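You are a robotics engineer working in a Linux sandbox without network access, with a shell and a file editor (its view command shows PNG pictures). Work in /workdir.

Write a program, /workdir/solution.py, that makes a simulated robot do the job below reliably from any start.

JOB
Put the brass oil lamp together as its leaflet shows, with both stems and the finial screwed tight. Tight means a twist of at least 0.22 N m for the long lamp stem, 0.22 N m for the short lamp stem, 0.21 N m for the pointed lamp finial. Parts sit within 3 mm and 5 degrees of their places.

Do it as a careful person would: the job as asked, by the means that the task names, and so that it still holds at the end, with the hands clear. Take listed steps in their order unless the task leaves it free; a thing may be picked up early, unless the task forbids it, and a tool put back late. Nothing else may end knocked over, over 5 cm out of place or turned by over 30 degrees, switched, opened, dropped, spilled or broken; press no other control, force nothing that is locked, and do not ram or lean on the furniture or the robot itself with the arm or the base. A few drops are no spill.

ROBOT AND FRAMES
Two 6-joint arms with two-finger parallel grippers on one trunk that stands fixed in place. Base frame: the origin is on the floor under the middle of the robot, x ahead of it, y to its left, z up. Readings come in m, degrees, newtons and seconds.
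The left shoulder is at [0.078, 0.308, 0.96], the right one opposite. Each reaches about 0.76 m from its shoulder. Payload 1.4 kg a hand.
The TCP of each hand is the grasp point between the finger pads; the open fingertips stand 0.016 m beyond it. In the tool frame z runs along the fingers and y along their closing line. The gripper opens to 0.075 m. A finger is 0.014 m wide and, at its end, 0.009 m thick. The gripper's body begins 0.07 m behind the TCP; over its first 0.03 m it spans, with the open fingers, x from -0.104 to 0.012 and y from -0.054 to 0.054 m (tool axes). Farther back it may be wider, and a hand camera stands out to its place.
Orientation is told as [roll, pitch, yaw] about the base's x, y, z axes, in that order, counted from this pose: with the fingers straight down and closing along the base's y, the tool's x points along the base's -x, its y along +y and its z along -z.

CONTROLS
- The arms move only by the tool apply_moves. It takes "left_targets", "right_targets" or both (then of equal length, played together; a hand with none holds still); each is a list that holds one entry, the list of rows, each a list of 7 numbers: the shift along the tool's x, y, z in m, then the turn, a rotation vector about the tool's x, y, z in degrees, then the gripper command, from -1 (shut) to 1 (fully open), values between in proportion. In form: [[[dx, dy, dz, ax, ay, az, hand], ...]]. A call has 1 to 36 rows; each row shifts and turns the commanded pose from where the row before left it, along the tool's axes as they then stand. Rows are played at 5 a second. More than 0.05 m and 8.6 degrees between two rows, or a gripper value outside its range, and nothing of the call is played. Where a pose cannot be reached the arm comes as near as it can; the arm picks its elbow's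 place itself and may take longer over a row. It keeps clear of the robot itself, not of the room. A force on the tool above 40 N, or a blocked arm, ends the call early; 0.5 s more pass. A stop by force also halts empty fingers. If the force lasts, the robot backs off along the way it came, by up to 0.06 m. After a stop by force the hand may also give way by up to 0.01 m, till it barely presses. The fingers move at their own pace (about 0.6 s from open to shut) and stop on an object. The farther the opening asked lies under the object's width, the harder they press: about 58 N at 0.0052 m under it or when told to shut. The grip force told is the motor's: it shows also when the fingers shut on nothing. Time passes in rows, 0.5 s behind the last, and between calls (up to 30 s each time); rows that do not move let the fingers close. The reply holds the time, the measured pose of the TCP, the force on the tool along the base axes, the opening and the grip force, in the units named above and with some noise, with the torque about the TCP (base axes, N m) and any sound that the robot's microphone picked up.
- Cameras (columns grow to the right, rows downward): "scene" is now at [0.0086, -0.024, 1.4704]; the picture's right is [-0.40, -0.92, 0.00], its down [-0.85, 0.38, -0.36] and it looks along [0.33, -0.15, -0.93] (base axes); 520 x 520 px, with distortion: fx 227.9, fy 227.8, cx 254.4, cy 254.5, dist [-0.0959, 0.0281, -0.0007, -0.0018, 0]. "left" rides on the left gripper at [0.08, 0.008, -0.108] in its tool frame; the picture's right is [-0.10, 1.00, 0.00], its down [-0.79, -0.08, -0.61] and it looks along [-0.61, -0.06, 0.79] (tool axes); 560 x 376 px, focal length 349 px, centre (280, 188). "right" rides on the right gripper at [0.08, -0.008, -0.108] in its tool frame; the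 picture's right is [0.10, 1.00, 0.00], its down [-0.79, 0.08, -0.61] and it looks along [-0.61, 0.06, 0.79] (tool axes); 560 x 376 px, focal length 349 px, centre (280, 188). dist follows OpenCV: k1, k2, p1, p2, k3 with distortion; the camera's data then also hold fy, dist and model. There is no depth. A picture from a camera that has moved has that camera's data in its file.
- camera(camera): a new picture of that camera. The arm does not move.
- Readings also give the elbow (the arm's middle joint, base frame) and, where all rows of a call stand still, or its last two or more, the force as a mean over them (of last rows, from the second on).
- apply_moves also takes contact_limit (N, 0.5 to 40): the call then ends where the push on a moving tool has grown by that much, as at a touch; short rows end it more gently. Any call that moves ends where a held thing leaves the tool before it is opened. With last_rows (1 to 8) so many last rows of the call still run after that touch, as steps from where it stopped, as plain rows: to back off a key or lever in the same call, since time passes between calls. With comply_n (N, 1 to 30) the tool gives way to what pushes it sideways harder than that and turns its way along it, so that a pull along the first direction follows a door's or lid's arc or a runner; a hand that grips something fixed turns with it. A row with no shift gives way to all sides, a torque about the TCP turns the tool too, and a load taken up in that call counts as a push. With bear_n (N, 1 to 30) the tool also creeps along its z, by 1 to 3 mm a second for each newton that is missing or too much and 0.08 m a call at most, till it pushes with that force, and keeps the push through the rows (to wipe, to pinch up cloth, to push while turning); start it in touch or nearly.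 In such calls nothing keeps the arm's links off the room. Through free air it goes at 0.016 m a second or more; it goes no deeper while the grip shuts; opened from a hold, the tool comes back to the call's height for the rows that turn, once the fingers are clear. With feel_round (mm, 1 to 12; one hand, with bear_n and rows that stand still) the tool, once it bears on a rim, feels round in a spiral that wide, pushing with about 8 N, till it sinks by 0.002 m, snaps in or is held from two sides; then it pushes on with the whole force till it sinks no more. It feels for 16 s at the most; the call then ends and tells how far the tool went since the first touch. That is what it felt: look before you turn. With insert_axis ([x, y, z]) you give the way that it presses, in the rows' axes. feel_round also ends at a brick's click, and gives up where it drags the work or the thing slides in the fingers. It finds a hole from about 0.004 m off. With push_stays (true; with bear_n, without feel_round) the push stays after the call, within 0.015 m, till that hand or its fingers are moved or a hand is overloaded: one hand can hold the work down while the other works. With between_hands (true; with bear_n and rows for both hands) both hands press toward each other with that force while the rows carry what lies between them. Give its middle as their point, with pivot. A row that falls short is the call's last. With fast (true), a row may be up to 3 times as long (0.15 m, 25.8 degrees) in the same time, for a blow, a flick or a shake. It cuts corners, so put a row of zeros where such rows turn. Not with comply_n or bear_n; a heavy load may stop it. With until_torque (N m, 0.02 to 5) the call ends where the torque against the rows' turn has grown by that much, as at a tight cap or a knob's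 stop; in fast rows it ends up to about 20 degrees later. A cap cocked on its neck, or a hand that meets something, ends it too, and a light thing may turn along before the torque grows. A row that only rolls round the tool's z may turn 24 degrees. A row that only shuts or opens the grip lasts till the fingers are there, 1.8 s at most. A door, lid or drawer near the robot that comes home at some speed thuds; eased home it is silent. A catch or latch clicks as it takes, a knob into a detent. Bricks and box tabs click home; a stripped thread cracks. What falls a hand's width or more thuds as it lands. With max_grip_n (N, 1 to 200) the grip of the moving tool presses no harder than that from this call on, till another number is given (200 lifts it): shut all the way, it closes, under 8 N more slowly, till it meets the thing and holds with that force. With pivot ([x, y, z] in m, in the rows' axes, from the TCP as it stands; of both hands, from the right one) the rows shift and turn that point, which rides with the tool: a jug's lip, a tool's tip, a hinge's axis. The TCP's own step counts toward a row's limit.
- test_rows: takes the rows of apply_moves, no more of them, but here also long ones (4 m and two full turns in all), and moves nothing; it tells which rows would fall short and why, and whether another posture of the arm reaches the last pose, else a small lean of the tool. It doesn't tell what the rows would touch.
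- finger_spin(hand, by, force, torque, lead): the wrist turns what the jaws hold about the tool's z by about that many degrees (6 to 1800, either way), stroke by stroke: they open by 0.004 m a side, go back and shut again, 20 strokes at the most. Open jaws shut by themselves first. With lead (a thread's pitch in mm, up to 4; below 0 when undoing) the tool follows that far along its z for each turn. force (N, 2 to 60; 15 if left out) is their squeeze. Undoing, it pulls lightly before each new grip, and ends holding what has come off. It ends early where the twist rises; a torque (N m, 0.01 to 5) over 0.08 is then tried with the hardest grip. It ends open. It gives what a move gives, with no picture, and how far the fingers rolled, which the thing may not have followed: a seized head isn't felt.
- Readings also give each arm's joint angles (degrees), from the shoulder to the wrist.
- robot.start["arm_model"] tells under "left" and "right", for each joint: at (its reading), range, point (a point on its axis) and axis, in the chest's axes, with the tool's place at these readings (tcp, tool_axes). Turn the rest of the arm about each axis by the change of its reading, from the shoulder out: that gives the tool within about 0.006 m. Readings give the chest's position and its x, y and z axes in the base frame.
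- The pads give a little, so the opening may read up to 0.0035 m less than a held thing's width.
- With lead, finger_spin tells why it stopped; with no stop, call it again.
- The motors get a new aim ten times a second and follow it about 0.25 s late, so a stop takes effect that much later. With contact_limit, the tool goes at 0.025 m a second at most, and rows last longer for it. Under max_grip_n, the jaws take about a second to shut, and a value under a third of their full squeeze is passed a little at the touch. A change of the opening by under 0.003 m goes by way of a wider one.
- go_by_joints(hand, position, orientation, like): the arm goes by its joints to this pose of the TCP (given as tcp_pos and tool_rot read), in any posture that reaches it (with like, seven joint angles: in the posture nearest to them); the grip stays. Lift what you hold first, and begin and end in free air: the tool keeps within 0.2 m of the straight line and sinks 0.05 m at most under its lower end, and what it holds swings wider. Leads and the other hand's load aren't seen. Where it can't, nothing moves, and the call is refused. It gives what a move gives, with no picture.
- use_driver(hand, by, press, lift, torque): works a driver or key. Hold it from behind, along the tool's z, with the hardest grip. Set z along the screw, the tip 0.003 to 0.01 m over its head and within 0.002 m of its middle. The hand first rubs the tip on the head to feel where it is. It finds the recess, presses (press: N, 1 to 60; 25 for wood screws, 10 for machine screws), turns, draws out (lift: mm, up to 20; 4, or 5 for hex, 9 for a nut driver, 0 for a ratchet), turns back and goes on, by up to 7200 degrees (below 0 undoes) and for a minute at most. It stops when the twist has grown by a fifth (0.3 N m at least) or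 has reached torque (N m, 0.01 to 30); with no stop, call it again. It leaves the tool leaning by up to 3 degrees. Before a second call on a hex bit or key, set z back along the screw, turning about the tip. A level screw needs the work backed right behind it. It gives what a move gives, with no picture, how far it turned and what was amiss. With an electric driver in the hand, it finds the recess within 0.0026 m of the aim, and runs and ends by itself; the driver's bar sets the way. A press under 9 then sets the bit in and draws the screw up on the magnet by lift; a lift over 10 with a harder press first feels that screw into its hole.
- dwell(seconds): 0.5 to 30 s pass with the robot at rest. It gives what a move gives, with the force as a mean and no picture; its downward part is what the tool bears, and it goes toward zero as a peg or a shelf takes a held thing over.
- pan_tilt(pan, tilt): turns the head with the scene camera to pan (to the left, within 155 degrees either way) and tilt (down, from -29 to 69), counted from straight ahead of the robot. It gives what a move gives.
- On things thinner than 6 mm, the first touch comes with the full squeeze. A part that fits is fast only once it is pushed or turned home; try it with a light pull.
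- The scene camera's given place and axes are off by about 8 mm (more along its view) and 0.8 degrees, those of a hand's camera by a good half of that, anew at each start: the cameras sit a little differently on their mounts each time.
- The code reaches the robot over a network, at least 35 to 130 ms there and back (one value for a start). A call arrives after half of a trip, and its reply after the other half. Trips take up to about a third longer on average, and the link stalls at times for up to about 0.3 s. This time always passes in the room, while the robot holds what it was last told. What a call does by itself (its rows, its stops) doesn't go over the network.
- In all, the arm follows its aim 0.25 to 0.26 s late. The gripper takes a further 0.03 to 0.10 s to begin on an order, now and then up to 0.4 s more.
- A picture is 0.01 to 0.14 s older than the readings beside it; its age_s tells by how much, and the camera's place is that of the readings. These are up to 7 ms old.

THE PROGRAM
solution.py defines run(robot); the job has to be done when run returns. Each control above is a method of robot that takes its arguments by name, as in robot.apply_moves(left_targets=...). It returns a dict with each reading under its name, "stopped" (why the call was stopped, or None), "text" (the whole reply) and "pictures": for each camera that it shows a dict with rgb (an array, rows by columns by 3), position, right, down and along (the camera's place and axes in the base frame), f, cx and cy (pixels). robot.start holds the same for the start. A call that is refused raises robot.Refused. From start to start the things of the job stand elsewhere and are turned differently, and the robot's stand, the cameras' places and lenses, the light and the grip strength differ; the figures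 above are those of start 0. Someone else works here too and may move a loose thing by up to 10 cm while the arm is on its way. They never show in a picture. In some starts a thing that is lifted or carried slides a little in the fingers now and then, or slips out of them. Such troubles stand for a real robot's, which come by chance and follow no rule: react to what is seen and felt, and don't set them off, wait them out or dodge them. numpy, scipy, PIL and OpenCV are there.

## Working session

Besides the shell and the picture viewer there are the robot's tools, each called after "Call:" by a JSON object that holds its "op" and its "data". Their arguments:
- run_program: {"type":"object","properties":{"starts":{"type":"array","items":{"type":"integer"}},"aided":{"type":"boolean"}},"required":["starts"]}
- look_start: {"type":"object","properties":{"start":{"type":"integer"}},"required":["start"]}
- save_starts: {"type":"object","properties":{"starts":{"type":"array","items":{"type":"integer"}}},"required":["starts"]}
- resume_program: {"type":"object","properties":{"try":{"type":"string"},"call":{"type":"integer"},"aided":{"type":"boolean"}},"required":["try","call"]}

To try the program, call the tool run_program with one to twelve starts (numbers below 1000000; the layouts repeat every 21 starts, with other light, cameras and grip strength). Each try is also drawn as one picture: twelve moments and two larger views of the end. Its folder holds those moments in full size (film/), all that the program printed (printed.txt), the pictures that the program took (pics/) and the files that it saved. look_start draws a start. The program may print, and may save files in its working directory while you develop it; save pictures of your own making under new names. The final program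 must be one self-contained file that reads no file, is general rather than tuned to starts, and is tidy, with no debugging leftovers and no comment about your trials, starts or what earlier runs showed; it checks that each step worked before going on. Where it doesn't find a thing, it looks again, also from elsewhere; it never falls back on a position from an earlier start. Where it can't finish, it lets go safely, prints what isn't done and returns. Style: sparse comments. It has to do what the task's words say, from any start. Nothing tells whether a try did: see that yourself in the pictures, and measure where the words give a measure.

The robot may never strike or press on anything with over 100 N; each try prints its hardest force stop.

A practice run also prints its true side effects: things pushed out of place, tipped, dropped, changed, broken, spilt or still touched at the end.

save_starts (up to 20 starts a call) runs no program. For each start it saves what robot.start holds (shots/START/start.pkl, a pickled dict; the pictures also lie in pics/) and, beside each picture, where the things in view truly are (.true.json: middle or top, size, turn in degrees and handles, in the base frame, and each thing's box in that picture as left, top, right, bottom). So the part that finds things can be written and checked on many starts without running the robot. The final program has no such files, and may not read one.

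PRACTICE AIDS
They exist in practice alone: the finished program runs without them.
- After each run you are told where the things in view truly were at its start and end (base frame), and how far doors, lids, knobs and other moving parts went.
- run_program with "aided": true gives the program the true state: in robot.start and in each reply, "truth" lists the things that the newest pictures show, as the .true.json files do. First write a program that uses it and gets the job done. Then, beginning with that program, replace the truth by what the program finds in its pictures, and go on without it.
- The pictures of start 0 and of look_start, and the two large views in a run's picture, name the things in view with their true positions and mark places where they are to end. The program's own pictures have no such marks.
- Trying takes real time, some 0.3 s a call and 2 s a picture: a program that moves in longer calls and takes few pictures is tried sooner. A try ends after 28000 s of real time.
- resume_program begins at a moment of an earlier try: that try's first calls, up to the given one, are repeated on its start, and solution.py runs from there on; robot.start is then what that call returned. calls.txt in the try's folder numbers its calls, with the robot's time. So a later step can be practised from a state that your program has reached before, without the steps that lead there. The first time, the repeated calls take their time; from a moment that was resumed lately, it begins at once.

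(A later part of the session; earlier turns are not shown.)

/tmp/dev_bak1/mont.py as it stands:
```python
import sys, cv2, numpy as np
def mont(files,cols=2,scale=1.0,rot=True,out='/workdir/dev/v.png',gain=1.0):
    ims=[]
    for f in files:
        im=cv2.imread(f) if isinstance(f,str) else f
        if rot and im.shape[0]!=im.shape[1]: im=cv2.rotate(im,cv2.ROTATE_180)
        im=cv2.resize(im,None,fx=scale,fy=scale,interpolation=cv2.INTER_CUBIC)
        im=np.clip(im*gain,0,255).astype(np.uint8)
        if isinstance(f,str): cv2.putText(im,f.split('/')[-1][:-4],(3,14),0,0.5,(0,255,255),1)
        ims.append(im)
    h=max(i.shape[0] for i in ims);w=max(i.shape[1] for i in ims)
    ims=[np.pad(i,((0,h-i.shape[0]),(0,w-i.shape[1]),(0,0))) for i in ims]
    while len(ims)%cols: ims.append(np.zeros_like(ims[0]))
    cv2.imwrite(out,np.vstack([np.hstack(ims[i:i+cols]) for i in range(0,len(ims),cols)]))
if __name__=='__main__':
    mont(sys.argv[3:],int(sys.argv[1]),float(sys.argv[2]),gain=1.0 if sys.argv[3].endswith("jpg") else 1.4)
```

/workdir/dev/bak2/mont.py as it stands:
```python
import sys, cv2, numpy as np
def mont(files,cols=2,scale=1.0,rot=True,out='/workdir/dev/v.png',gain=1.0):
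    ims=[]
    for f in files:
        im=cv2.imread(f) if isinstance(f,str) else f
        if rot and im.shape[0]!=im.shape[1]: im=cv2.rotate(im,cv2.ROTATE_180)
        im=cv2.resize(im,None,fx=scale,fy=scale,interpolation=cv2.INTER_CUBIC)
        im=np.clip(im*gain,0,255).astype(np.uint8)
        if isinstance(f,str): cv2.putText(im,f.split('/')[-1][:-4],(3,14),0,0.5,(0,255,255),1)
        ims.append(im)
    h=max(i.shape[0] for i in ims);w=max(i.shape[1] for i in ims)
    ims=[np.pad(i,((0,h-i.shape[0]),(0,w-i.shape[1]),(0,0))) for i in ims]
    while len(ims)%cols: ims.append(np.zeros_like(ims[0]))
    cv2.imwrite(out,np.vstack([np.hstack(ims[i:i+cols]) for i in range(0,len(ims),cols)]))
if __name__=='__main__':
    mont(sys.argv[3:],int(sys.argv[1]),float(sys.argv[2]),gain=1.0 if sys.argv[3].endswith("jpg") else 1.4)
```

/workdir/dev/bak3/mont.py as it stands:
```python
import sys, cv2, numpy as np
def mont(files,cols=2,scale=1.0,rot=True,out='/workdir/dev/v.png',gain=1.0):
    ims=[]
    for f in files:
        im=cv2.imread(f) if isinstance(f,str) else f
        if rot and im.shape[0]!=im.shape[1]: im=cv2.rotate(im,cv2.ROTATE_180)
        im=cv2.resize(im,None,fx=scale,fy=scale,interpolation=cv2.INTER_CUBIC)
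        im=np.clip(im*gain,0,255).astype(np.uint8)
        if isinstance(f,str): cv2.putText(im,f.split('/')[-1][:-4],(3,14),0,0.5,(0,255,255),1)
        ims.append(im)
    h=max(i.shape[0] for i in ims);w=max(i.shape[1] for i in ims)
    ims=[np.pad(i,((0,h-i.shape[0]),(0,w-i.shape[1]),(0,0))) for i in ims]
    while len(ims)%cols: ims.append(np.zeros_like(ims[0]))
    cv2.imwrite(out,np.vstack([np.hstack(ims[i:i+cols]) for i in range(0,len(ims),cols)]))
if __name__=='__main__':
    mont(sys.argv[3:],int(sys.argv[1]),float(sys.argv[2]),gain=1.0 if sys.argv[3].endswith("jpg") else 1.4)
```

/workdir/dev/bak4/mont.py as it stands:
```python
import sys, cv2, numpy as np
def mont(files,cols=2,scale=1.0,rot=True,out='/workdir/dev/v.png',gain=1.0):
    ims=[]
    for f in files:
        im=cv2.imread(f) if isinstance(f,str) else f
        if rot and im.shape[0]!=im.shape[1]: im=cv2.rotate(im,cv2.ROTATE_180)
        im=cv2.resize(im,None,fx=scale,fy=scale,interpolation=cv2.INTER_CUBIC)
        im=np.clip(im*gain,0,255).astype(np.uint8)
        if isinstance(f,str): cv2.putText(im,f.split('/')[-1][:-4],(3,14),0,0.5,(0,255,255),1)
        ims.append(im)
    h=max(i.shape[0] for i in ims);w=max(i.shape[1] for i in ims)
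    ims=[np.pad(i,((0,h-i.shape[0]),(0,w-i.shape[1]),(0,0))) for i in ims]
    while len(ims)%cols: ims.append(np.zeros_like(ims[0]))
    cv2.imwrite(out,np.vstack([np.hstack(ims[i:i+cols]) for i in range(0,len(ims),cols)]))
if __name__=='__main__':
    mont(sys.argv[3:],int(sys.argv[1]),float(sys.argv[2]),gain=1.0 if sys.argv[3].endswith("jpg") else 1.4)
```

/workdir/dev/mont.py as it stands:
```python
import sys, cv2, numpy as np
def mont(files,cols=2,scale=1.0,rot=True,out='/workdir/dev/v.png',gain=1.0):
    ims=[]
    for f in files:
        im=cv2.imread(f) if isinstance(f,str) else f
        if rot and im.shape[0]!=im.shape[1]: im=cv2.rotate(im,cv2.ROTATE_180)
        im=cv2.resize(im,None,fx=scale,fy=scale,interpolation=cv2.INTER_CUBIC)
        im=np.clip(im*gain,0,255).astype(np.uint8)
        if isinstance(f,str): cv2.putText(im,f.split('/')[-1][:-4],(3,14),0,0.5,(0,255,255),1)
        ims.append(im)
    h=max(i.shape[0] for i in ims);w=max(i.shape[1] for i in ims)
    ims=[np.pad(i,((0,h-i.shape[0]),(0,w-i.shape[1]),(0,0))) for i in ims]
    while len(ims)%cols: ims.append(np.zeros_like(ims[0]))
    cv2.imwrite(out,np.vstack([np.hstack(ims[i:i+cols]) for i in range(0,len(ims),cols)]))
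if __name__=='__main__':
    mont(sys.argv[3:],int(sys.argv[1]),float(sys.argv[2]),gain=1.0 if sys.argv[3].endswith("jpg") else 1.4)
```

```bash
cd /workdir/dev; python3 - <<'EOF'
import cv2,glob,numpy as np
from mont import mont
R='/workdir/runs/034_start'
def pic(run,n):
    calls=[l.split() for l in open(R+run+'/calls.txt')]
    k=sum(1 for c in calls if c[-1]=='camera' and int(c[0])<=n)
    return sorted(glob.glob(R+run+'/pics/*.png'))[k+2]
def crop(f): return cv2.resize(cv2.rotate(cv2.imread(f),cv2.ROTATE_180)[90:330,130:430],(600,480),interpolation=cv2.INTER_CUBIC)
import re
L=open(R+'42/log.txt').read(); i=L.index('pick bead'); ns=[int(x) for x in re.findall(r'\[(\d+)\] look right',L[i:])[:4]]; print(ns)
ims=[crop(pic('42',n)) for n in (ns[1],ns[3],200,206)]
ims+=[cv2.resize(cv2.rotate(cv2.imread(pic(*a)),cv2.ROTATE_180),(600,403)) for a in (('47',41),('44',235))]
mont(ims,2,1,rot=False,gain=1.5)
EOF
```

```text
[179, 181, 183, 190]
```

View /workdir/dev/v.png

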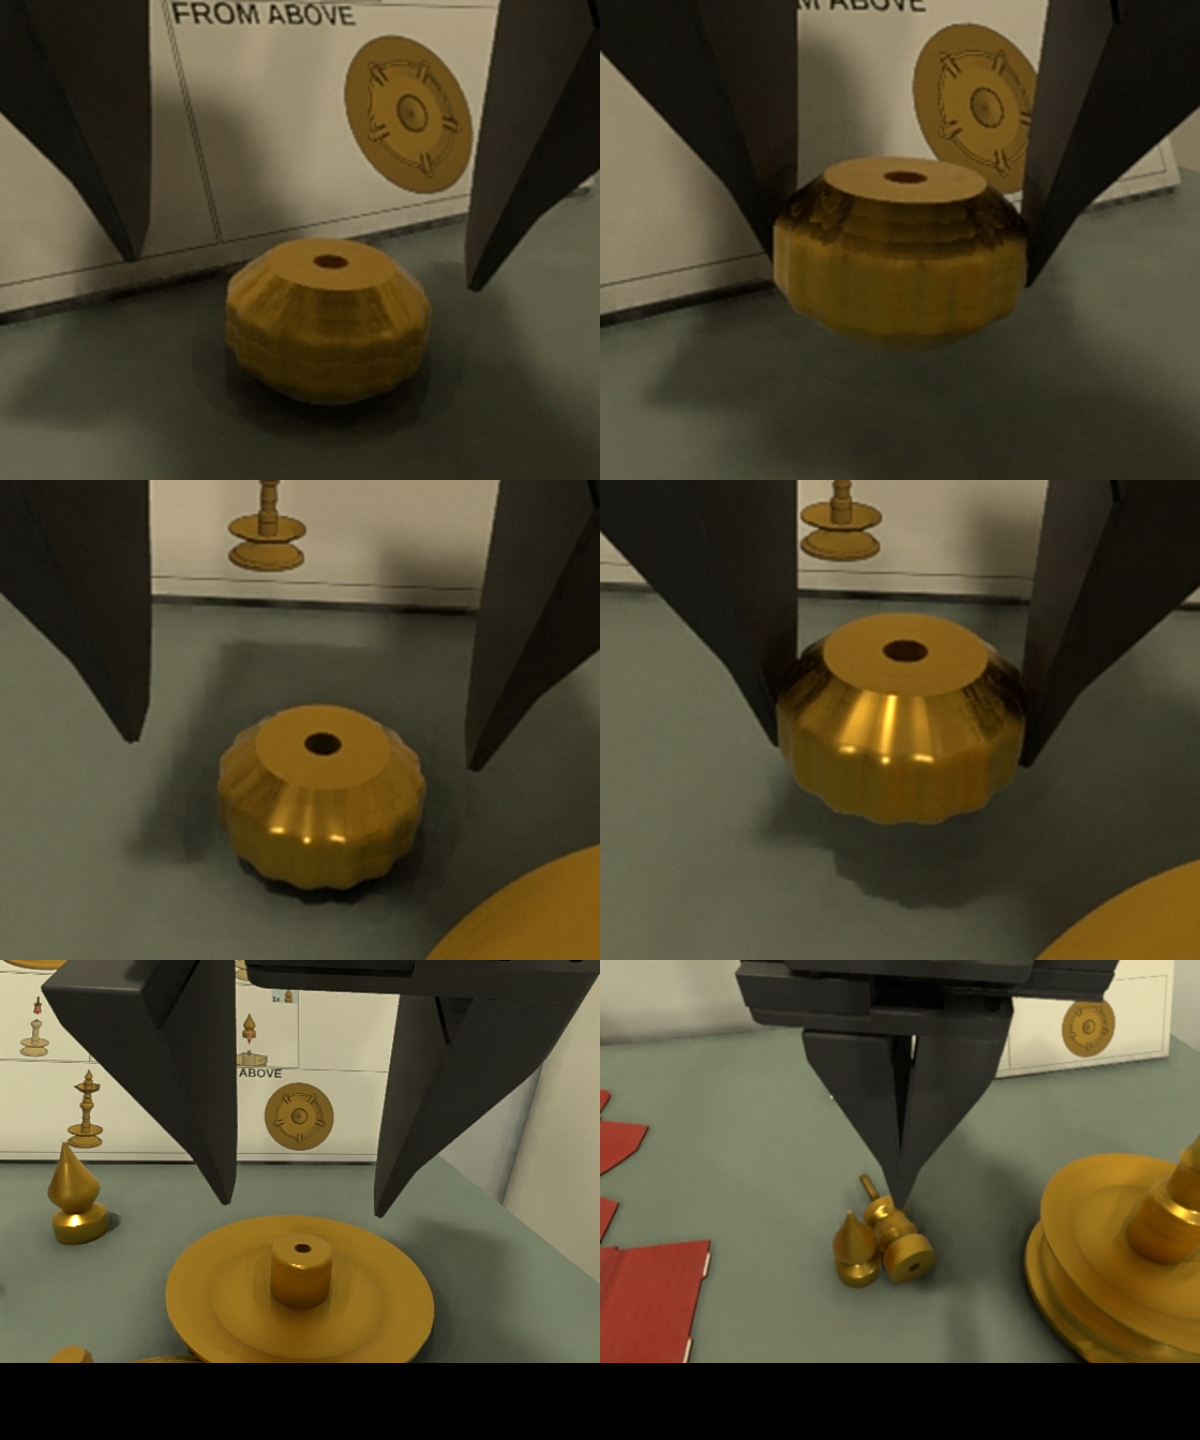

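```bash
cd /workdir/dev; ls; wc -l *.py | tail -60; cat b.sh; cat final.py; cat ed.py
```

```text
b.sh
bak2
bak3
bak4
build.py
c1.py
calib.pkl
calib2.pkl
cam.py
cmd.py
devlog.py
devrun.py
e1.py
e2.py
e3.py
ed.py
f1.py
f2.py
f3.py
f4.py
final.py
final_v1.py
finder.py
g1.py
g2.py
g3.py
g4.py
g5.py
g6.py
hands.py
job.py
kin.py
lying.npy
m0.py
m1.py
m2.py
m3.py
main.py
mont.py
motion.py
off.py
old
p1.py
p10.py
p11.py
p12.py
p13.py
p14.py
p2.py
p3.py
p4.py
p5.py
p6.py
p7.py
p8.py
p9.py
pm.py
rect.py
s1.py
s2.py
s3.py
shapes.py
sheet.py
sheet0.png
sheet1.png
sheet2.png
sheet3.png
t1.py
t10.py
t11.py
t12.py
t13.py
t14.py
t15.py
t2.py
t20.py
t21.py
t22.py
t23.py
t24.py
t3.py
t4.py
t5.py
t6.py
t7.py
t8.py
t9.py
track.py
u1.py
u2.py
v.png
v0.png
v1.png
v10.png
v20.png
v3.png
vision.py
w1.py
x1.py
x_collect.py
x_grip.py
   645 job.py
    38 kin.py
     9 m0.py
    23 m1.py
    20 m2.py
    10 m3.py
    10 main.py
    16 mont.py
    80 motion.py
    28 off.py
    43 p1.py
    18 p10.py
    10 p11.py
    12 p12.py
    27 p13.py
     2 p14.py
   138 p2.py
    22 p3.py
    10 p4.py
   116 p5.py
    61 p6.py
    15 p7.py
    26 p8.py
    28 p9.py
     5 pm.py
    24 rect.py
    17 s1.py
    16 s2.py
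    12 s3.py
    20 shapes.py
    16 sheet.py
    12 t1.py
    17 t10.py
    17 t11.py
    25 t12.py
     8 t13.py
    30 t14.py
    15 t15.py
    23 t2.py
     8 t20.py
     8 t21.py
    18 t22.py
    29 t23.py
    35 t24.py
    23 t3.py
    35 t4.py
    24 t5.py
    25 t6.py
    69 t7.py
    15 t8.py
    22 t9.py
   192 track.py
    37 u1.py
    18 u2.py
   303 vision.py
    12 w1.py
   102 x1.py
    37 x_collect.py
    10 x_grip.py
  5426 total
#!/bin/bash
cd /workdir/dev; python3 build.py vision.py shapes.py motion.py track.py finder.py hands.py job.py devlog.py devrun.py "$@"; cd ..; python3 -c "import ast;ast.parse(open('solution.py').read())"; python3 -m pyflakes solution.py 2>/dev/null | head
import re,ast,collections,builtins
out=[]
for f in 'vision shapes motion track finder hands job main'.split():
    t=open('/workdir/dev/'+f+'.py').read()
    t=re.sub(r'^from (vision|motion|shapes|parts|hands|job|finder|track|devlog) import .*\n','',t,flags=re.M)
    t=re.sub(r'^.*#dev[ ]*(\n|$)','',t,flags=re.M)
    out.append(t.strip('\n'))
src='\n\n\n'.join(out)+'\n'
tree=ast.parse(src)
open('/workdir/solution.py','w').write(src)
print(len(src.split('\n')),'lines; long:',[i+1 for i,l in enumerate(src.split('\n')) if len(l)>120])
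loads=collections.Counter(n.id for n in ast.walk(tree) if isinstance(n,ast.Name) and isinstance(n.ctx,ast.Load))
attrs=collections.Counter(n.attr for n in ast.walk(tree) if isinstance(n,ast.Attribute) and isinstance(n.ctx,ast.Load))
defined=set(dir(builtins))
for n in ast.walk(tree):
    if isinstance(n,(ast.FunctionDef,ast.ClassDef)):
        defined.add(n.name)
        if not loads[n.name] and not attrs[n.name] and not n.name.startswith('__'): print('unused def',n.name)
    if isinstance(n,ast.Name) and not isinstance(n.ctx,ast.Load):
        defined.add(n.id)
        if not loads[n.id] and not attrs[n.id] and n.id!='_': print('unused name',n.id,n.lineno)
    if isinstance(n,ast.arg): defined.add(n.arg)
    if isinstance(n,ast.ExceptHandler) and n.name: defined.add(n.name)
    if isinstance(n,ast.alias):
        defined.add(n.asname or n.name)
        if not loads[n.asname or n.name]: print('unused import',n.name)
    if isinstance(n,ast.Attribute) and isinstance(n.ctx,ast.Store) and not attrs[n.attr]: print('unused attr',n.attr,n.lineno)
    if isinstance(n,ast.FunctionDef):
        l={m.id for m in ast.walk(n) if isinstance(m,ast.Name) and isinstance(m.ctx,ast.Load)}
        s={m.id for m in ast.walk(n) if isinstance(m,ast.Name) and isinstance(m.ctx,ast.Store)}|{a.arg for a in n.args.args}
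        if s-l-{'_','self'}: print('unused local',n.name,s-l-{'_','self'})
print('undefined',set(loads)-defined)
def edit(name, *pairs):
    s=open(name).read()
    for a,b in pairs:
        if isinstance(a,tuple):
            i=s.index(a[0]); j=s.index(a[1],i) if a[1] else len(s); s=s[:i]+b+s[j:]
        else:
            assert a in s, (name,a); s=s.replace(a,b)
    open(name,'w').write(s)
```

```bash
cd /workdir/dev; cat vision.py shapes.py motion.py
```

```text
"""Puts the brass oil lamp together: drip dish, long stem, bead, short stem, oil dish and finial go on the foot in turn.

The outlines of the parts in every picture correct one joint estimate of the parts, the cameras and the arms.
"""
from contextlib import suppress
from functools import cache

import cv2
import numpy as np
from scipy import ndimage
from scipy.sparse.csgraph import dijkstra
from scipy.spatial import distance
from scipy.spatial.transform import Rotation

UP = np.array([0.0, 0.0, 1.0])
BRASS_DENSITY = 8500


def unit(v):
    v = np.asarray(v, float)
    return v / np.maximum(np.linalg.norm(v, axis=-1, keepdims=True), 1e-12)


def turn(rotvec):
    return Rotation.from_rotvec(rotvec).as_matrix()


def frame(axis, side):
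    """Axes with z along axis and x toward side."""
    x = side - axis * (side @ axis)
    if np.linalg.norm(x) < 1e-6:
        x = np.cross(axis, [0.6, 0.8, 0.1])
    x = unit(x)
    return np.column_stack([x, np.cross(axis, x), axis])


def rotvec(R):
    return Rotation.from_matrix(R).as_rotvec()


def angle(a, b):
    return np.degrees(np.arccos(np.clip(unit(a) @ unit(b), -1, 1)))


def heading(v):
    return np.degrees(np.arctan2(v[1], v[0]))


def toward(degrees):
    a = np.radians(degrees)
    return np.stack([np.cos(a), np.sin(a), 0 * a], axis=-1)


class Shape:
    """A turned part, given by its outline (radius, height) in mm from the bottom up."""

    MARGIN = 90

    def __init__(self, name, outline, seat, grip, width, tight=0.0, spouts=0, ledge=(), droop=0, lean=60):
        self.name, self.tight, self.spouts, self.lean = name, tight, spouts / 1000, lean
        self.seat, self.grip, self.width = seat / 1000, grip / 1000, width / 1000
        self.ledge = [size / 1000 for size in ledge]
        pts = np.array(outline, float) / 1000
        self.rh = np.vstack([[0, pts[0, 1]], pts, [0, pts[-1, 1]]])
        self.radius = max(pts[:, 0].max(), self.spouts)
        self.height = pts[-1, 1]
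        self.middle = self.seat / 2
        (r0, h0), (r1, h1) = self.rh[:-1].T, self.rh[1:].T
        self.mass = BRASS_DENSITY * np.pi / 3 * np.sum((r0 * r0 + r0 * r1 + r1 * r1) * (h1 - h0))
        self.wobble = 0.4 * np.degrees(np.arctan2(pts[0, 0], self.middle))
        self.rests = [UP] + ([] if ledge else list(unit(toward(np.arange(0, 360, 15)) - np.radians(droop) * UP)))
        solid = self.rh * 1000
        if spouts:
            solid[solid[:, 0] == solid[:, 0].max(), 0] = spouts
        free = np.ones((int(self.height * 1000) + 2 * self.MARGIN, int(self.radius * 1000) + self.MARGIN), np.uint8)
        cv2.fillPoly(free, [np.round(solid + [0, self.MARGIN]).astype(np.int32)], 0)
        self.gaps = cv2.distanceTransform(free, cv2.DIST_L2, 5) / 1000

    def resting(self, spot, axis=UP):
        """The part at rest with its middle over a spot on the table."""
        rise = -np.min(self.rh[:, 1] * axis[2] - self.rh[:, 0] * np.hypot(*axis[:2]))
        return Body(self, spot + rise * UP - self.middle * axis * [1, 1, 0], axis)

    def contour(self, eye, step):
        """Points and tangents where the view from eye = (distance, height) grazes the part."""
        a, b = self.rh[:-1], self.rh[1:]
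        d = b - a
        across = d[:, 1] * eye[0]
        across = np.where(np.abs(across) < 1e-12, 1e-12, across)
        c = (d[:, 1] * a[:, 0] + d[:, 0] * (eye[1] - a[:, 1])) / across
        phi = np.arccos(np.clip(c, -1, 1))
        out = []
        for k in range(len(d)):
            length = np.hypot(*d[k])
            if abs(c[k]) < 1 and length > 0.8 * step:
                n = max(1, int(length / step))
                s = (np.arange(n) + 0.5) / n
                out.append(np.c_[a[k] + s[:, None] * d[k], np.full(n, phi[k]), np.tile([*d[k] / length, 0], (n, 1))])
            if k and d[k - 1, 0] * d[k, 1] - d[k - 1, 1] * d[k, 0] > 0:
                n = int(a[k, 0] * abs(phi[k] - phi[k - 1]) / step + 0.5)
                if n:
                    s = (np.arange(n) + 0.5) / n
                    out.append(np.c_[np.tile(a[k], (n, 1)), phi[k - 1] + s * (phi[k] - phi[k - 1]),
                                     np.tile([0, 0, 1], (n, 1))])
        if not out:
            return np.zeros((0, 3)), np.zeros((0, 3))
        out = np.vstack(out)
        out = np.vstack([out, out * [1, 1, -1, 1, 1, 1]])
        r, h, phi, dr, dh, arc = out.T
        cs, sn = np.cos(phi), np.sin(phi)
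        return np.c_[r * cs, r * sn, h], np.c_[dr * cs - arc * sn, dr * sn + arc * cs, dh]


class Body:
    """A shape at a place: base is the middle of its underside."""

    def __init__(self, shape, base, axis=UP):
        self.shape, self.base, self.axis = shape, np.array(base, float), unit(axis)

    @property
    def upright(self):
        return self.axis[2] > 0.9

    @property
    def axes(self):
        """The axes in which headings round the part count; for a lying one, heading 0 is downward."""
        return frame(self.axis, toward(0) if self.upright else -UP)

    def at(self, height):
        return self.base + self.axis * height

    def skin(self):
        """Points all over the part's surface."""
        rh = self.shape.rh
        way = np.r_[0, np.cumsum(np.linalg.norm(np.diff(rh, axis=0), axis=1))]
        s = np.arange(0, way[-1], 0.012)
        rings = np.r_[np.c_[np.interp(s, way, rh[:, 0]), np.interp(s, way, rh[:, 1])],
                      [[self.shape.radius, rh[rh[:, 0].argmax(), 1]], rh[1], rh[-1]]]
        local = np.vstack([r * toward(np.linspace(0, 360, int(r * 450) + 2)[:-1]) + h * UP for r, h in rings])
        return self.base + local @ self.axes.T

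    def gap(self, points):
        """Distances of points from the part."""
        d = points - self.base
        h = d @ self.axis
        row, column = h * 1000 + Shape.MARGIN, np.sqrt(np.maximum(np.sum(d * d, axis=-1) - h * h, 0)) * 1000
        i, j = (np.clip(k, 0, n - 1) for k, n in zip((row, column), self.shape.gaps.shape))
        return self.shape.gaps[(i + 0.5).astype(int), (j + 0.5).astype(int)] + np.hypot(row - i, column - j) / 1000


class View:
    """A picture with its camera's pose and a map of how brassy each pixel is."""

    RING = np.c_[np.cos(np.arange(40) * np.pi / 20), np.sin(np.arange(40) * np.pi / 20)]

    def __init__(self, pic):
        self.rgb = pic['rgb'].astype(np.float32)
        self.h, self.w = self.rgb.shape[:2]
        self.eye = np.array(pic['position'], float)
        self.R = Rotation.from_matrix(np.array([pic['right'], pic['down'], pic['along']]).T).as_matrix()
        self.f = float(pic['f'])
        self.K = np.array([[self.f, 0, pic['cx'] - 0.5], [0, pic.get('fy', self.f), pic['cy'] - 0.5], [0, 0, 1]])
        self.dist = np.array(pic['dist'], float) if 'dist' in pic else None
        red, green, blue = cv2.split(cv2.GaussianBlur(self.rgb, (0, 0), 0.6))
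        ratio = np.log((np.minimum(red, green) + 4) / (blue + 4))
        self.brass = np.clip((ratio - np.percentile(ratio, 35) - 0.15) / 0.5, 0, 1).astype(np.float32)
        self.tone = np.sqrt(cv2.GaussianBlur(self.rgb, (0, 0), 0.5) + 20)
        self.hidden = np.zeros((self.h, self.w), np.uint8)
        self.jaws = None

    def project(self, points):
        c = (np.atleast_2d(points) - self.eye) @ self.R
        xy = c[:, :2] / np.maximum(c[:, 2:], 0.01)
        if self.dist is not None:
            k1, k2, p1, p2, k3 = self.dist
            x, y = xy.T
            r2 = x * x + y * y
            g = 1 + r2 * (k1 + r2 * (k2 + r2 * k3))
            xy = np.c_[x * g + 2 * p1 * x * y + p2 * (r2 + 2 * x * x), y * g + p1 * (r2 + 2 * y * y) + 2 * p2 * x * y]
        return xy * np.diag(self.K)[:2] + self.K[:2, 2]

    def rays(self, pixels):
        xy = cv2.undistortPoints(np.array(pixels, float).reshape(-1, 1, 2), self.K, self.dist).reshape(-1, 2)
        return unit(np.c_[xy, np.ones(len(xy))] @ self.R.T)

    def on_level(self, pixels, z):
        rays = self.rays(pixels)
        return self.eye + rays * (z - self.eye[2]) / np.minimum(rays[:, 2:], -1e-3)

    def inside(self, pixels, margin=0):
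        u, v = pixels[..., 0], pixels[..., 1]
        return (u >= margin) & (v >= margin) & (u <= self.w - 1 - margin) & (v <= self.h - 1 - margin)

    def sample(self, image, pixels):
        pixels = pixels.astype(np.float32)
        return cv2.remap(image, pixels[..., 0], pixels[..., 1], cv2.INTER_LINEAR, borderMode=cv2.BORDER_REPLICATE)

    def mask(self, bodies):
        image = np.zeros((self.h, self.w), np.uint8)
        for body in bodies:
            rh = body.shape.rh[1:-1]
            ring = self.RING @ frame(body.axis, self.eye - body.base)[:, :2].T
            pts = (body.base + rh[:, None, 1:] * body.axis + rh[:, None, :1] * ring).reshape(-1, 3)
            ahead = (pts - self.eye) @ self.R[:, 2] > 0.02
            px = np.round(np.clip(self.project(pts), -3000, 3000) * 16).astype(np.int32)
            for k in range(len(rh) - 1):
                pair = slice(k * len(ring), (k + 2) * len(ring))
                if ahead[pair].any():
                    cv2.fillConvexPoly(image, cv2.convexHull(px[pair][ahead[pair]]), 1, cv2.LINE_8, 4)
        return image

    def best_cover(self, evidence, bodies, reach):
        """The most evidence that the bodies cover when shifted in the picture, their area, and that shift."""
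        mask = self.mask(bodies)
        x, y, w, h = cv2.boundingRect(mask)
        if not w:
            return 0, 0, np.zeros(2)
        padded = cv2.copyMakeBorder(evidence, *[int(reach[1])] * 2, *[int(reach[0])] * 2, cv2.BORDER_CONSTANT)
        template = cv2.GaussianBlur(mask.astype(np.float32), (0, 0), 0.9)[y:y + h, x:x + w]
        template = np.clip((template - 0.6) / 0.35, 0, 1)
        gains = cv2.matchTemplate(padded[y:y + h + 2 * reach[1], x:x + w + 2 * reach[0]], template, cv2.TM_CCORR)
        _, gain, _, spot = cv2.minMaxLoc(gains + np.sum(template * (1 - template)))
        return gain, template.sum(), spot - reach

    def spout_turn(self, body, axes):
        """Five times the angle at which the dish's first spout points."""
        a = np.arange(120) * np.pi / 60
        ring = np.c_[np.cos(a), np.sin(a)] @ axes[:, :2].T * (body.shape.spouts - 0.005)
        px = self.project(body.at(0.0165) + ring)
        brass = self.sample(self.brass, px[None])[0] * self.inside(px)
        return np.angle(np.sum((brass - np.convolve(np.tile(brass, 3), np.ones(24) / 24, 'same')[120:240])
                               * np.exp(5j * a)))

    def outline(self, body, cover, step=2.5):
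        """Points of the body's silhouette that border on no modelled brass, with pixels and outward normals."""
        axes = frame(body.axis, self.eye - body.base)
        eye = (self.eye - body.base) @ axes
        depth = np.linalg.norm(self.eye - body.at(body.shape.middle))
        pts, tangents = body.shape.contour((eye[0], eye[2]), step * depth / self.f)
        if body.shape.spouts and len(pts):
            spout = np.cos(5 * np.arctan2(pts[:, 1], pts[:, 0]) - self.spout_turn(body, axes)) > 0.1
            keep = ~spout | (np.hypot(pts[:, 0], pts[:, 1]) < 0.033)
            pts, tangents = pts[keep], tangents[keep]
        if not len(pts):
            return pts, np.zeros((0, 2)), np.zeros((0, 2))
        pts, tangents = body.base + pts @ axes.T, tangents @ axes.T
        px = self.project(pts)
        along = unit(self.project(pts + 1e-4 * tangents) - px)
        normals = np.c_[along[:, 1], -along[:, 0]]
        probes = np.round(px[:, None] + np.array([-2.0, 2.0])[None, :, None] * normals[:, None]).astype(int)
        ok = self.inside(px, 4) & ((pts - self.eye) @ self.R[:, 2] > 0.03)
        probes[~ok] = 0
        filled = cover[probes[..., 1], probes[..., 0]]
        normals[filled[:, 1] > 0] *= -1
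        ok &= filled[:, 0] != filled[:, 1]
        hidden = self.hidden[probes[..., 1], probes[..., 0]]
        ok &= (hidden < 2).all(axis=1)
        if self.jaws is not None:
            middle, across, half = self.jaws
            ok &= (hidden < 1).all(axis=1) | (np.abs((pts - middle) @ across) < half - 0.002)
        return pts[ok], px[ok], normals[ok]

    def edges(self, px, normals, reach, dark=False):
        """Offsets along the normals to the nearest border of brass or of a dark thing, and whether there is one."""
        s = np.arange(-reach - 2.5, reach + 2.6, 0.5)
        line = px[:, None] + s[None, :, None] * normals[:, None]
        side = np.c_[normals[:, 1], -normals[:, 0]][:, None] * 0.8
        tone = sum(self.sample(self.tone, line + k * side) for k in (-1, 0, 1)) / 3
        change = tone[:, 5:-3] - tone[:, 3:-5]
        if dark:
            slope = change.sum(axis=2)
            score = (slope * (slope > 0.6))[:, 1:-1]
        else:
            slope = np.linalg.norm(change, axis=2)
            brass = self.sample(self.brass, line)
            drop = brass[:, :-10] - brass[:, 10:]
            score = np.sqrt(slope[:, 1:-1]) * drop * (drop > 0.25) * (1 - brass[:, 10:])
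        s = s[5:-5]
        score *= (slope[:, 1:-1] >= slope[:, :-2]) & (slope[:, 1:-1] >= slope[:, 2:]) & self.inside(line[:, 5:-5], 2)
        score /= 1 + (s / reach) ** 2
        best = score.argmax(axis=1)
        rows = np.arange(len(px))
        left, mid, right = (slope[rows, best + k] for k in range(3))
        shift = 0.25 * (left - right) / np.minimum(left - 2 * mid + right, -1e-6)
        return s[best] + np.clip(shift, -0.25, 0.25) + (0 if dark else 0.3), score[rows, best] > 0.1

    def slopes(self, pts, px, normals):
        """How far each point moves along its normal, in pixels, for a twist about the origin."""
        ray = self.rays(px)
        m = unit(np.cross(ray, self.rays(px + np.c_[normals[:, 1], -normals[:, 0]])))
        m /= (np.sum(m * self.rays(px + normals), axis=1) * np.linalg.norm(pts - self.eye, axis=1))[:, None]
        return np.c_[m, np.cross(pts, m)]

    def best_shift(self, px, normals, reach):
        """The shift in the picture that lays an outline best round brass."""
        step = max(1.5, reach / 14)
        grid = np.arange(-reach, reach + 0.1, step / 1.5)
        shifts = np.stack(np.meshgrid(grid, grid), axis=-1).reshape(-1, 1, 2)
        some = slice(None, None, len(px) // 200 + 1)
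        brass = cv2.GaussianBlur(self.brass, (0, 0), step / 2)
        within, beyond = (self.sample(brass, px[some] + k * step * normals[some] + shifts) for k in (-1, 1))
        score = np.mean(within * (1 - beyond), axis=1) - 0.05 * np.sum(shifts[:, 0] ** 2, axis=1) / reach ** 2
        return shifts[score.argmax(), 0]
from vision import *

FOOT = Shape('lamp foot', [(65.7, 0), (65.7, 6.9), (63.3, 9.5), (57, 10), (56.5, 15), (53.8, 17.4), (39.2, 23.3),
                           (26.6, 29.5), (20.9, 35.9), (17, 41), (21.5, 41.4), (21.5, 45.5), (3.9, 45.5), (3.9, 84),
                           (2.4, 86)], seat=46, grip=46, width=43)
DRIP = Shape('drip dish', [(45.8, 0), (56.8, 3.8), (68, 9.7), (68, 11.9), (66, 11.9), (46, 3), (15.3, 3), (15.3, 26.8),
                           (13.7, 28)], seat=28, grip=23, width=30, ledge=(55, 7))
LONG = Shape('long stem', [(17.2, 0), (17.2, 12.5), (11.8, 16.3), (13.5, 34), (15.2, 38.7), (13.4, 43.3), (12, 64.2),
                           (17, 70.3), (17, 77.8), (3.9, 77.8), (3.9, 118.3), (2.6, 120)],
             seat=78, grip=73, width=34, tight=0.22, lean=35)
BEAD = Shape('bead', [(17, 0), (23.7, 5.4), (25.5, 9), (25.5, 19.8), (22.7, 23.6), (15.4, 30)],
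             seat=30, grip=21, width=50)
SHORT = Shape('short stem', [(17.3, 0), (17.3, 12.4), (11.8, 16.3), (13.5, 21.7), (15.3, 25.8), (13.5, 30),
                             (12.1, 38.2), (16.9, 44), (16.9, 51.7), (3.9, 51.7), (3.9, 92.1), (2.4, 94)],
              seat=52, grip=47, width=34, tight=0.22, lean=45)
OIL = Shape('oil dish', [(31.7, 0), (38.7, 6.7), (45.8, 14.2), (45.8, 17.1), (43, 17.1), (29, 3), (15.2, 3),
                         (15.2, 28.6), (14.4, 30)], seat=30, grip=26, width=30, spouts=55.5, ledge=(33, 7))
FINIAL = Shape('finial', [(16.2, 0), (16.2, 11.9), (8.1, 18.5), (12.9, 26), (14.7, 30.6), (13.6, 34.8), (5.3, 50.7),
                          (1, 64)], seat=64, grip=20, width=31, tight=0.21, droop=4.5)
LEAFLET_ORDER = [FOOT, DRIP, LONG, BEAD, SHORT, OIL, FINIAL]
from shapes import *

TOOL_DOWN = np.diag([-1.0, 1.0, -1.0])
WRIST = np.array([-0.044, 0.0, -0.1663])
UPPER_ARM, FOREARM, WRIST_LINK, SHOULDER_OUT, FOREARM_BEND = 0.264, 0.2522, 0.074, 0.02, 76.24
FULL_OPENING, LEAST_BEND, GIVE = 0.075, np.radians(16), 0.01


def attitude(yaw, lean, roll=0.0):
    """Tool axes with the fingers leaning from straight down toward the heading yaw."""
    angles = np.stack(np.broadcast_arrays(-np.asarray(roll), -np.asarray(lean), yaw), axis=-1)
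    R = Rotation.from_euler('zyz', angles.reshape(-1, 3), degrees=True).as_matrix()
    return R.reshape(*angles.shape, 3) @ TOOL_DOWN


def between(start, end, step=0.025, turn_step=7.5):
    """Poses on the straight way from one pose to another, the first left out."""
    (p0, R0), (p1, R1) = start, end
    w = rotvec(R1 @ R0.T)
    n = int(max(np.linalg.norm(p1 - p0) / step, np.degrees(np.linalg.norm(w)) / turn_step)) + 1
    s = np.arange(1, n + 1)[:, None] / n
    return p0 + s * (p1 - p0), turn(s * w) @ R0


def dot(a, b):
    return np.sum(a * b, axis=-1)


class Chain:
    """An arm's geometry. Its joints are yaw, lift, bend, flex, swing and roll, in radians."""

    MASSES = np.triu(np.ones((6, 5)), -1) * [1.2, 1.0, 0.45, 0.4, 0.7]

    def __init__(self, model, chest):
        self.base = np.array([*model['point'][0][:2], 0.0]) + chest
        side = np.sign(model['axis'][0][2])
        limits = np.array(model['range'], float)[[0, 1, 3, 4, 5, 6]].T
        limits = (limits - [0, 0, 90 - FOREARM_BEND, FOREARM_BEND - 90, 90, 0]) * [side, 1, 1, 1, -side, side]
        self.low, self.high = np.radians(np.sort(limits, axis=0))

    def inverse(self, p, R):
        """Joints for a pose, and by how much the arm is short of it."""
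        wrist = p + R @ WRIST - self.base
        yaw = np.arctan2(wrist[..., 1], wrist[..., 0])
        out = toward(np.degrees(yaw))
        side = np.cross(UP, out)
        along = R[..., 2]
        pitch = np.arctan2(-along[..., 2], dot(along, out))
        swing = np.arcsin(np.clip(dot(along, side), -1, 1))
        roll = np.arctan2(dot(R[..., 0], side), dot(R[..., 1], side))
        far = dot(wrist, out) - SHOULDER_OUT - WRIST_LINK * np.cos(pitch)
        high = wrist[..., 2] + WRIST_LINK * np.sin(pitch)
        span = np.hypot(far, high)
        bend = np.arccos(np.clip((span ** 2 - UPPER_ARM ** 2 - FOREARM ** 2) / (2 * UPPER_ARM * FOREARM), -1, 1))
        lift = np.arctan2(far, high) - np.arctan2(FOREARM * np.sin(bend), UPPER_ARM + FOREARM * np.cos(bend))
        joints = np.stack([yaw, lift, bend, pitch + np.pi / 2 - lift - bend, swing, roll], axis=-1)
        return joints, span - UPPER_ARM - FOREARM

    def forward(self, joints):
        """The tool's pose, and each joint's place and axis."""
        yaw, lift, bend, flex, swing, roll = np.moveaxis(joints, -1, 0)[..., None]
        out = toward(np.degrees(yaw[..., 0]))
        side = np.cross(UP, out)
        upper, fore, link = (np.sin(a) * out + np.cos(a) * UP for a in (lift, lift + bend, lift + bend + flex))
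        points = self.base + np.cumsum(np.stack(
            [0 * out, SHOULDER_OUT * out, UPPER_ARM * upper, FOREARM * fore, WRIST_LINK * link, 0 * out], -2), axis=-2)
        normal = np.cross(link, side)
        z = np.cos(swing) * link + np.sin(swing) * side
        y = np.cos(roll) * np.cross(normal, z) + np.sin(roll) * normal
        R = np.stack([np.cross(y, z), y, z], axis=-1)
        return points[..., 5, :] - R @ WRIST, R, points, np.stack([0 * out + UP, side, side, side, normal, z], -2)

    def loads(self, joints, payload):
        """The torque of gravity about each joint."""
        p, R, points, axes = self.forward(joints)
        centres = np.concatenate([(points[..., 1:5, :] + points[..., 2:, :]) / 2,
                                  (p + R @ [-0.03, 0, -0.09])[..., None, :]], axis=-2)
        levers = (self.MASSES @ centres + payload * p[..., None, :]
                  - (self.MASSES.sum(axis=1)[:, None] + payload) * points)
        return dot(axes, np.cross(levers, -9.81 * UP))
```

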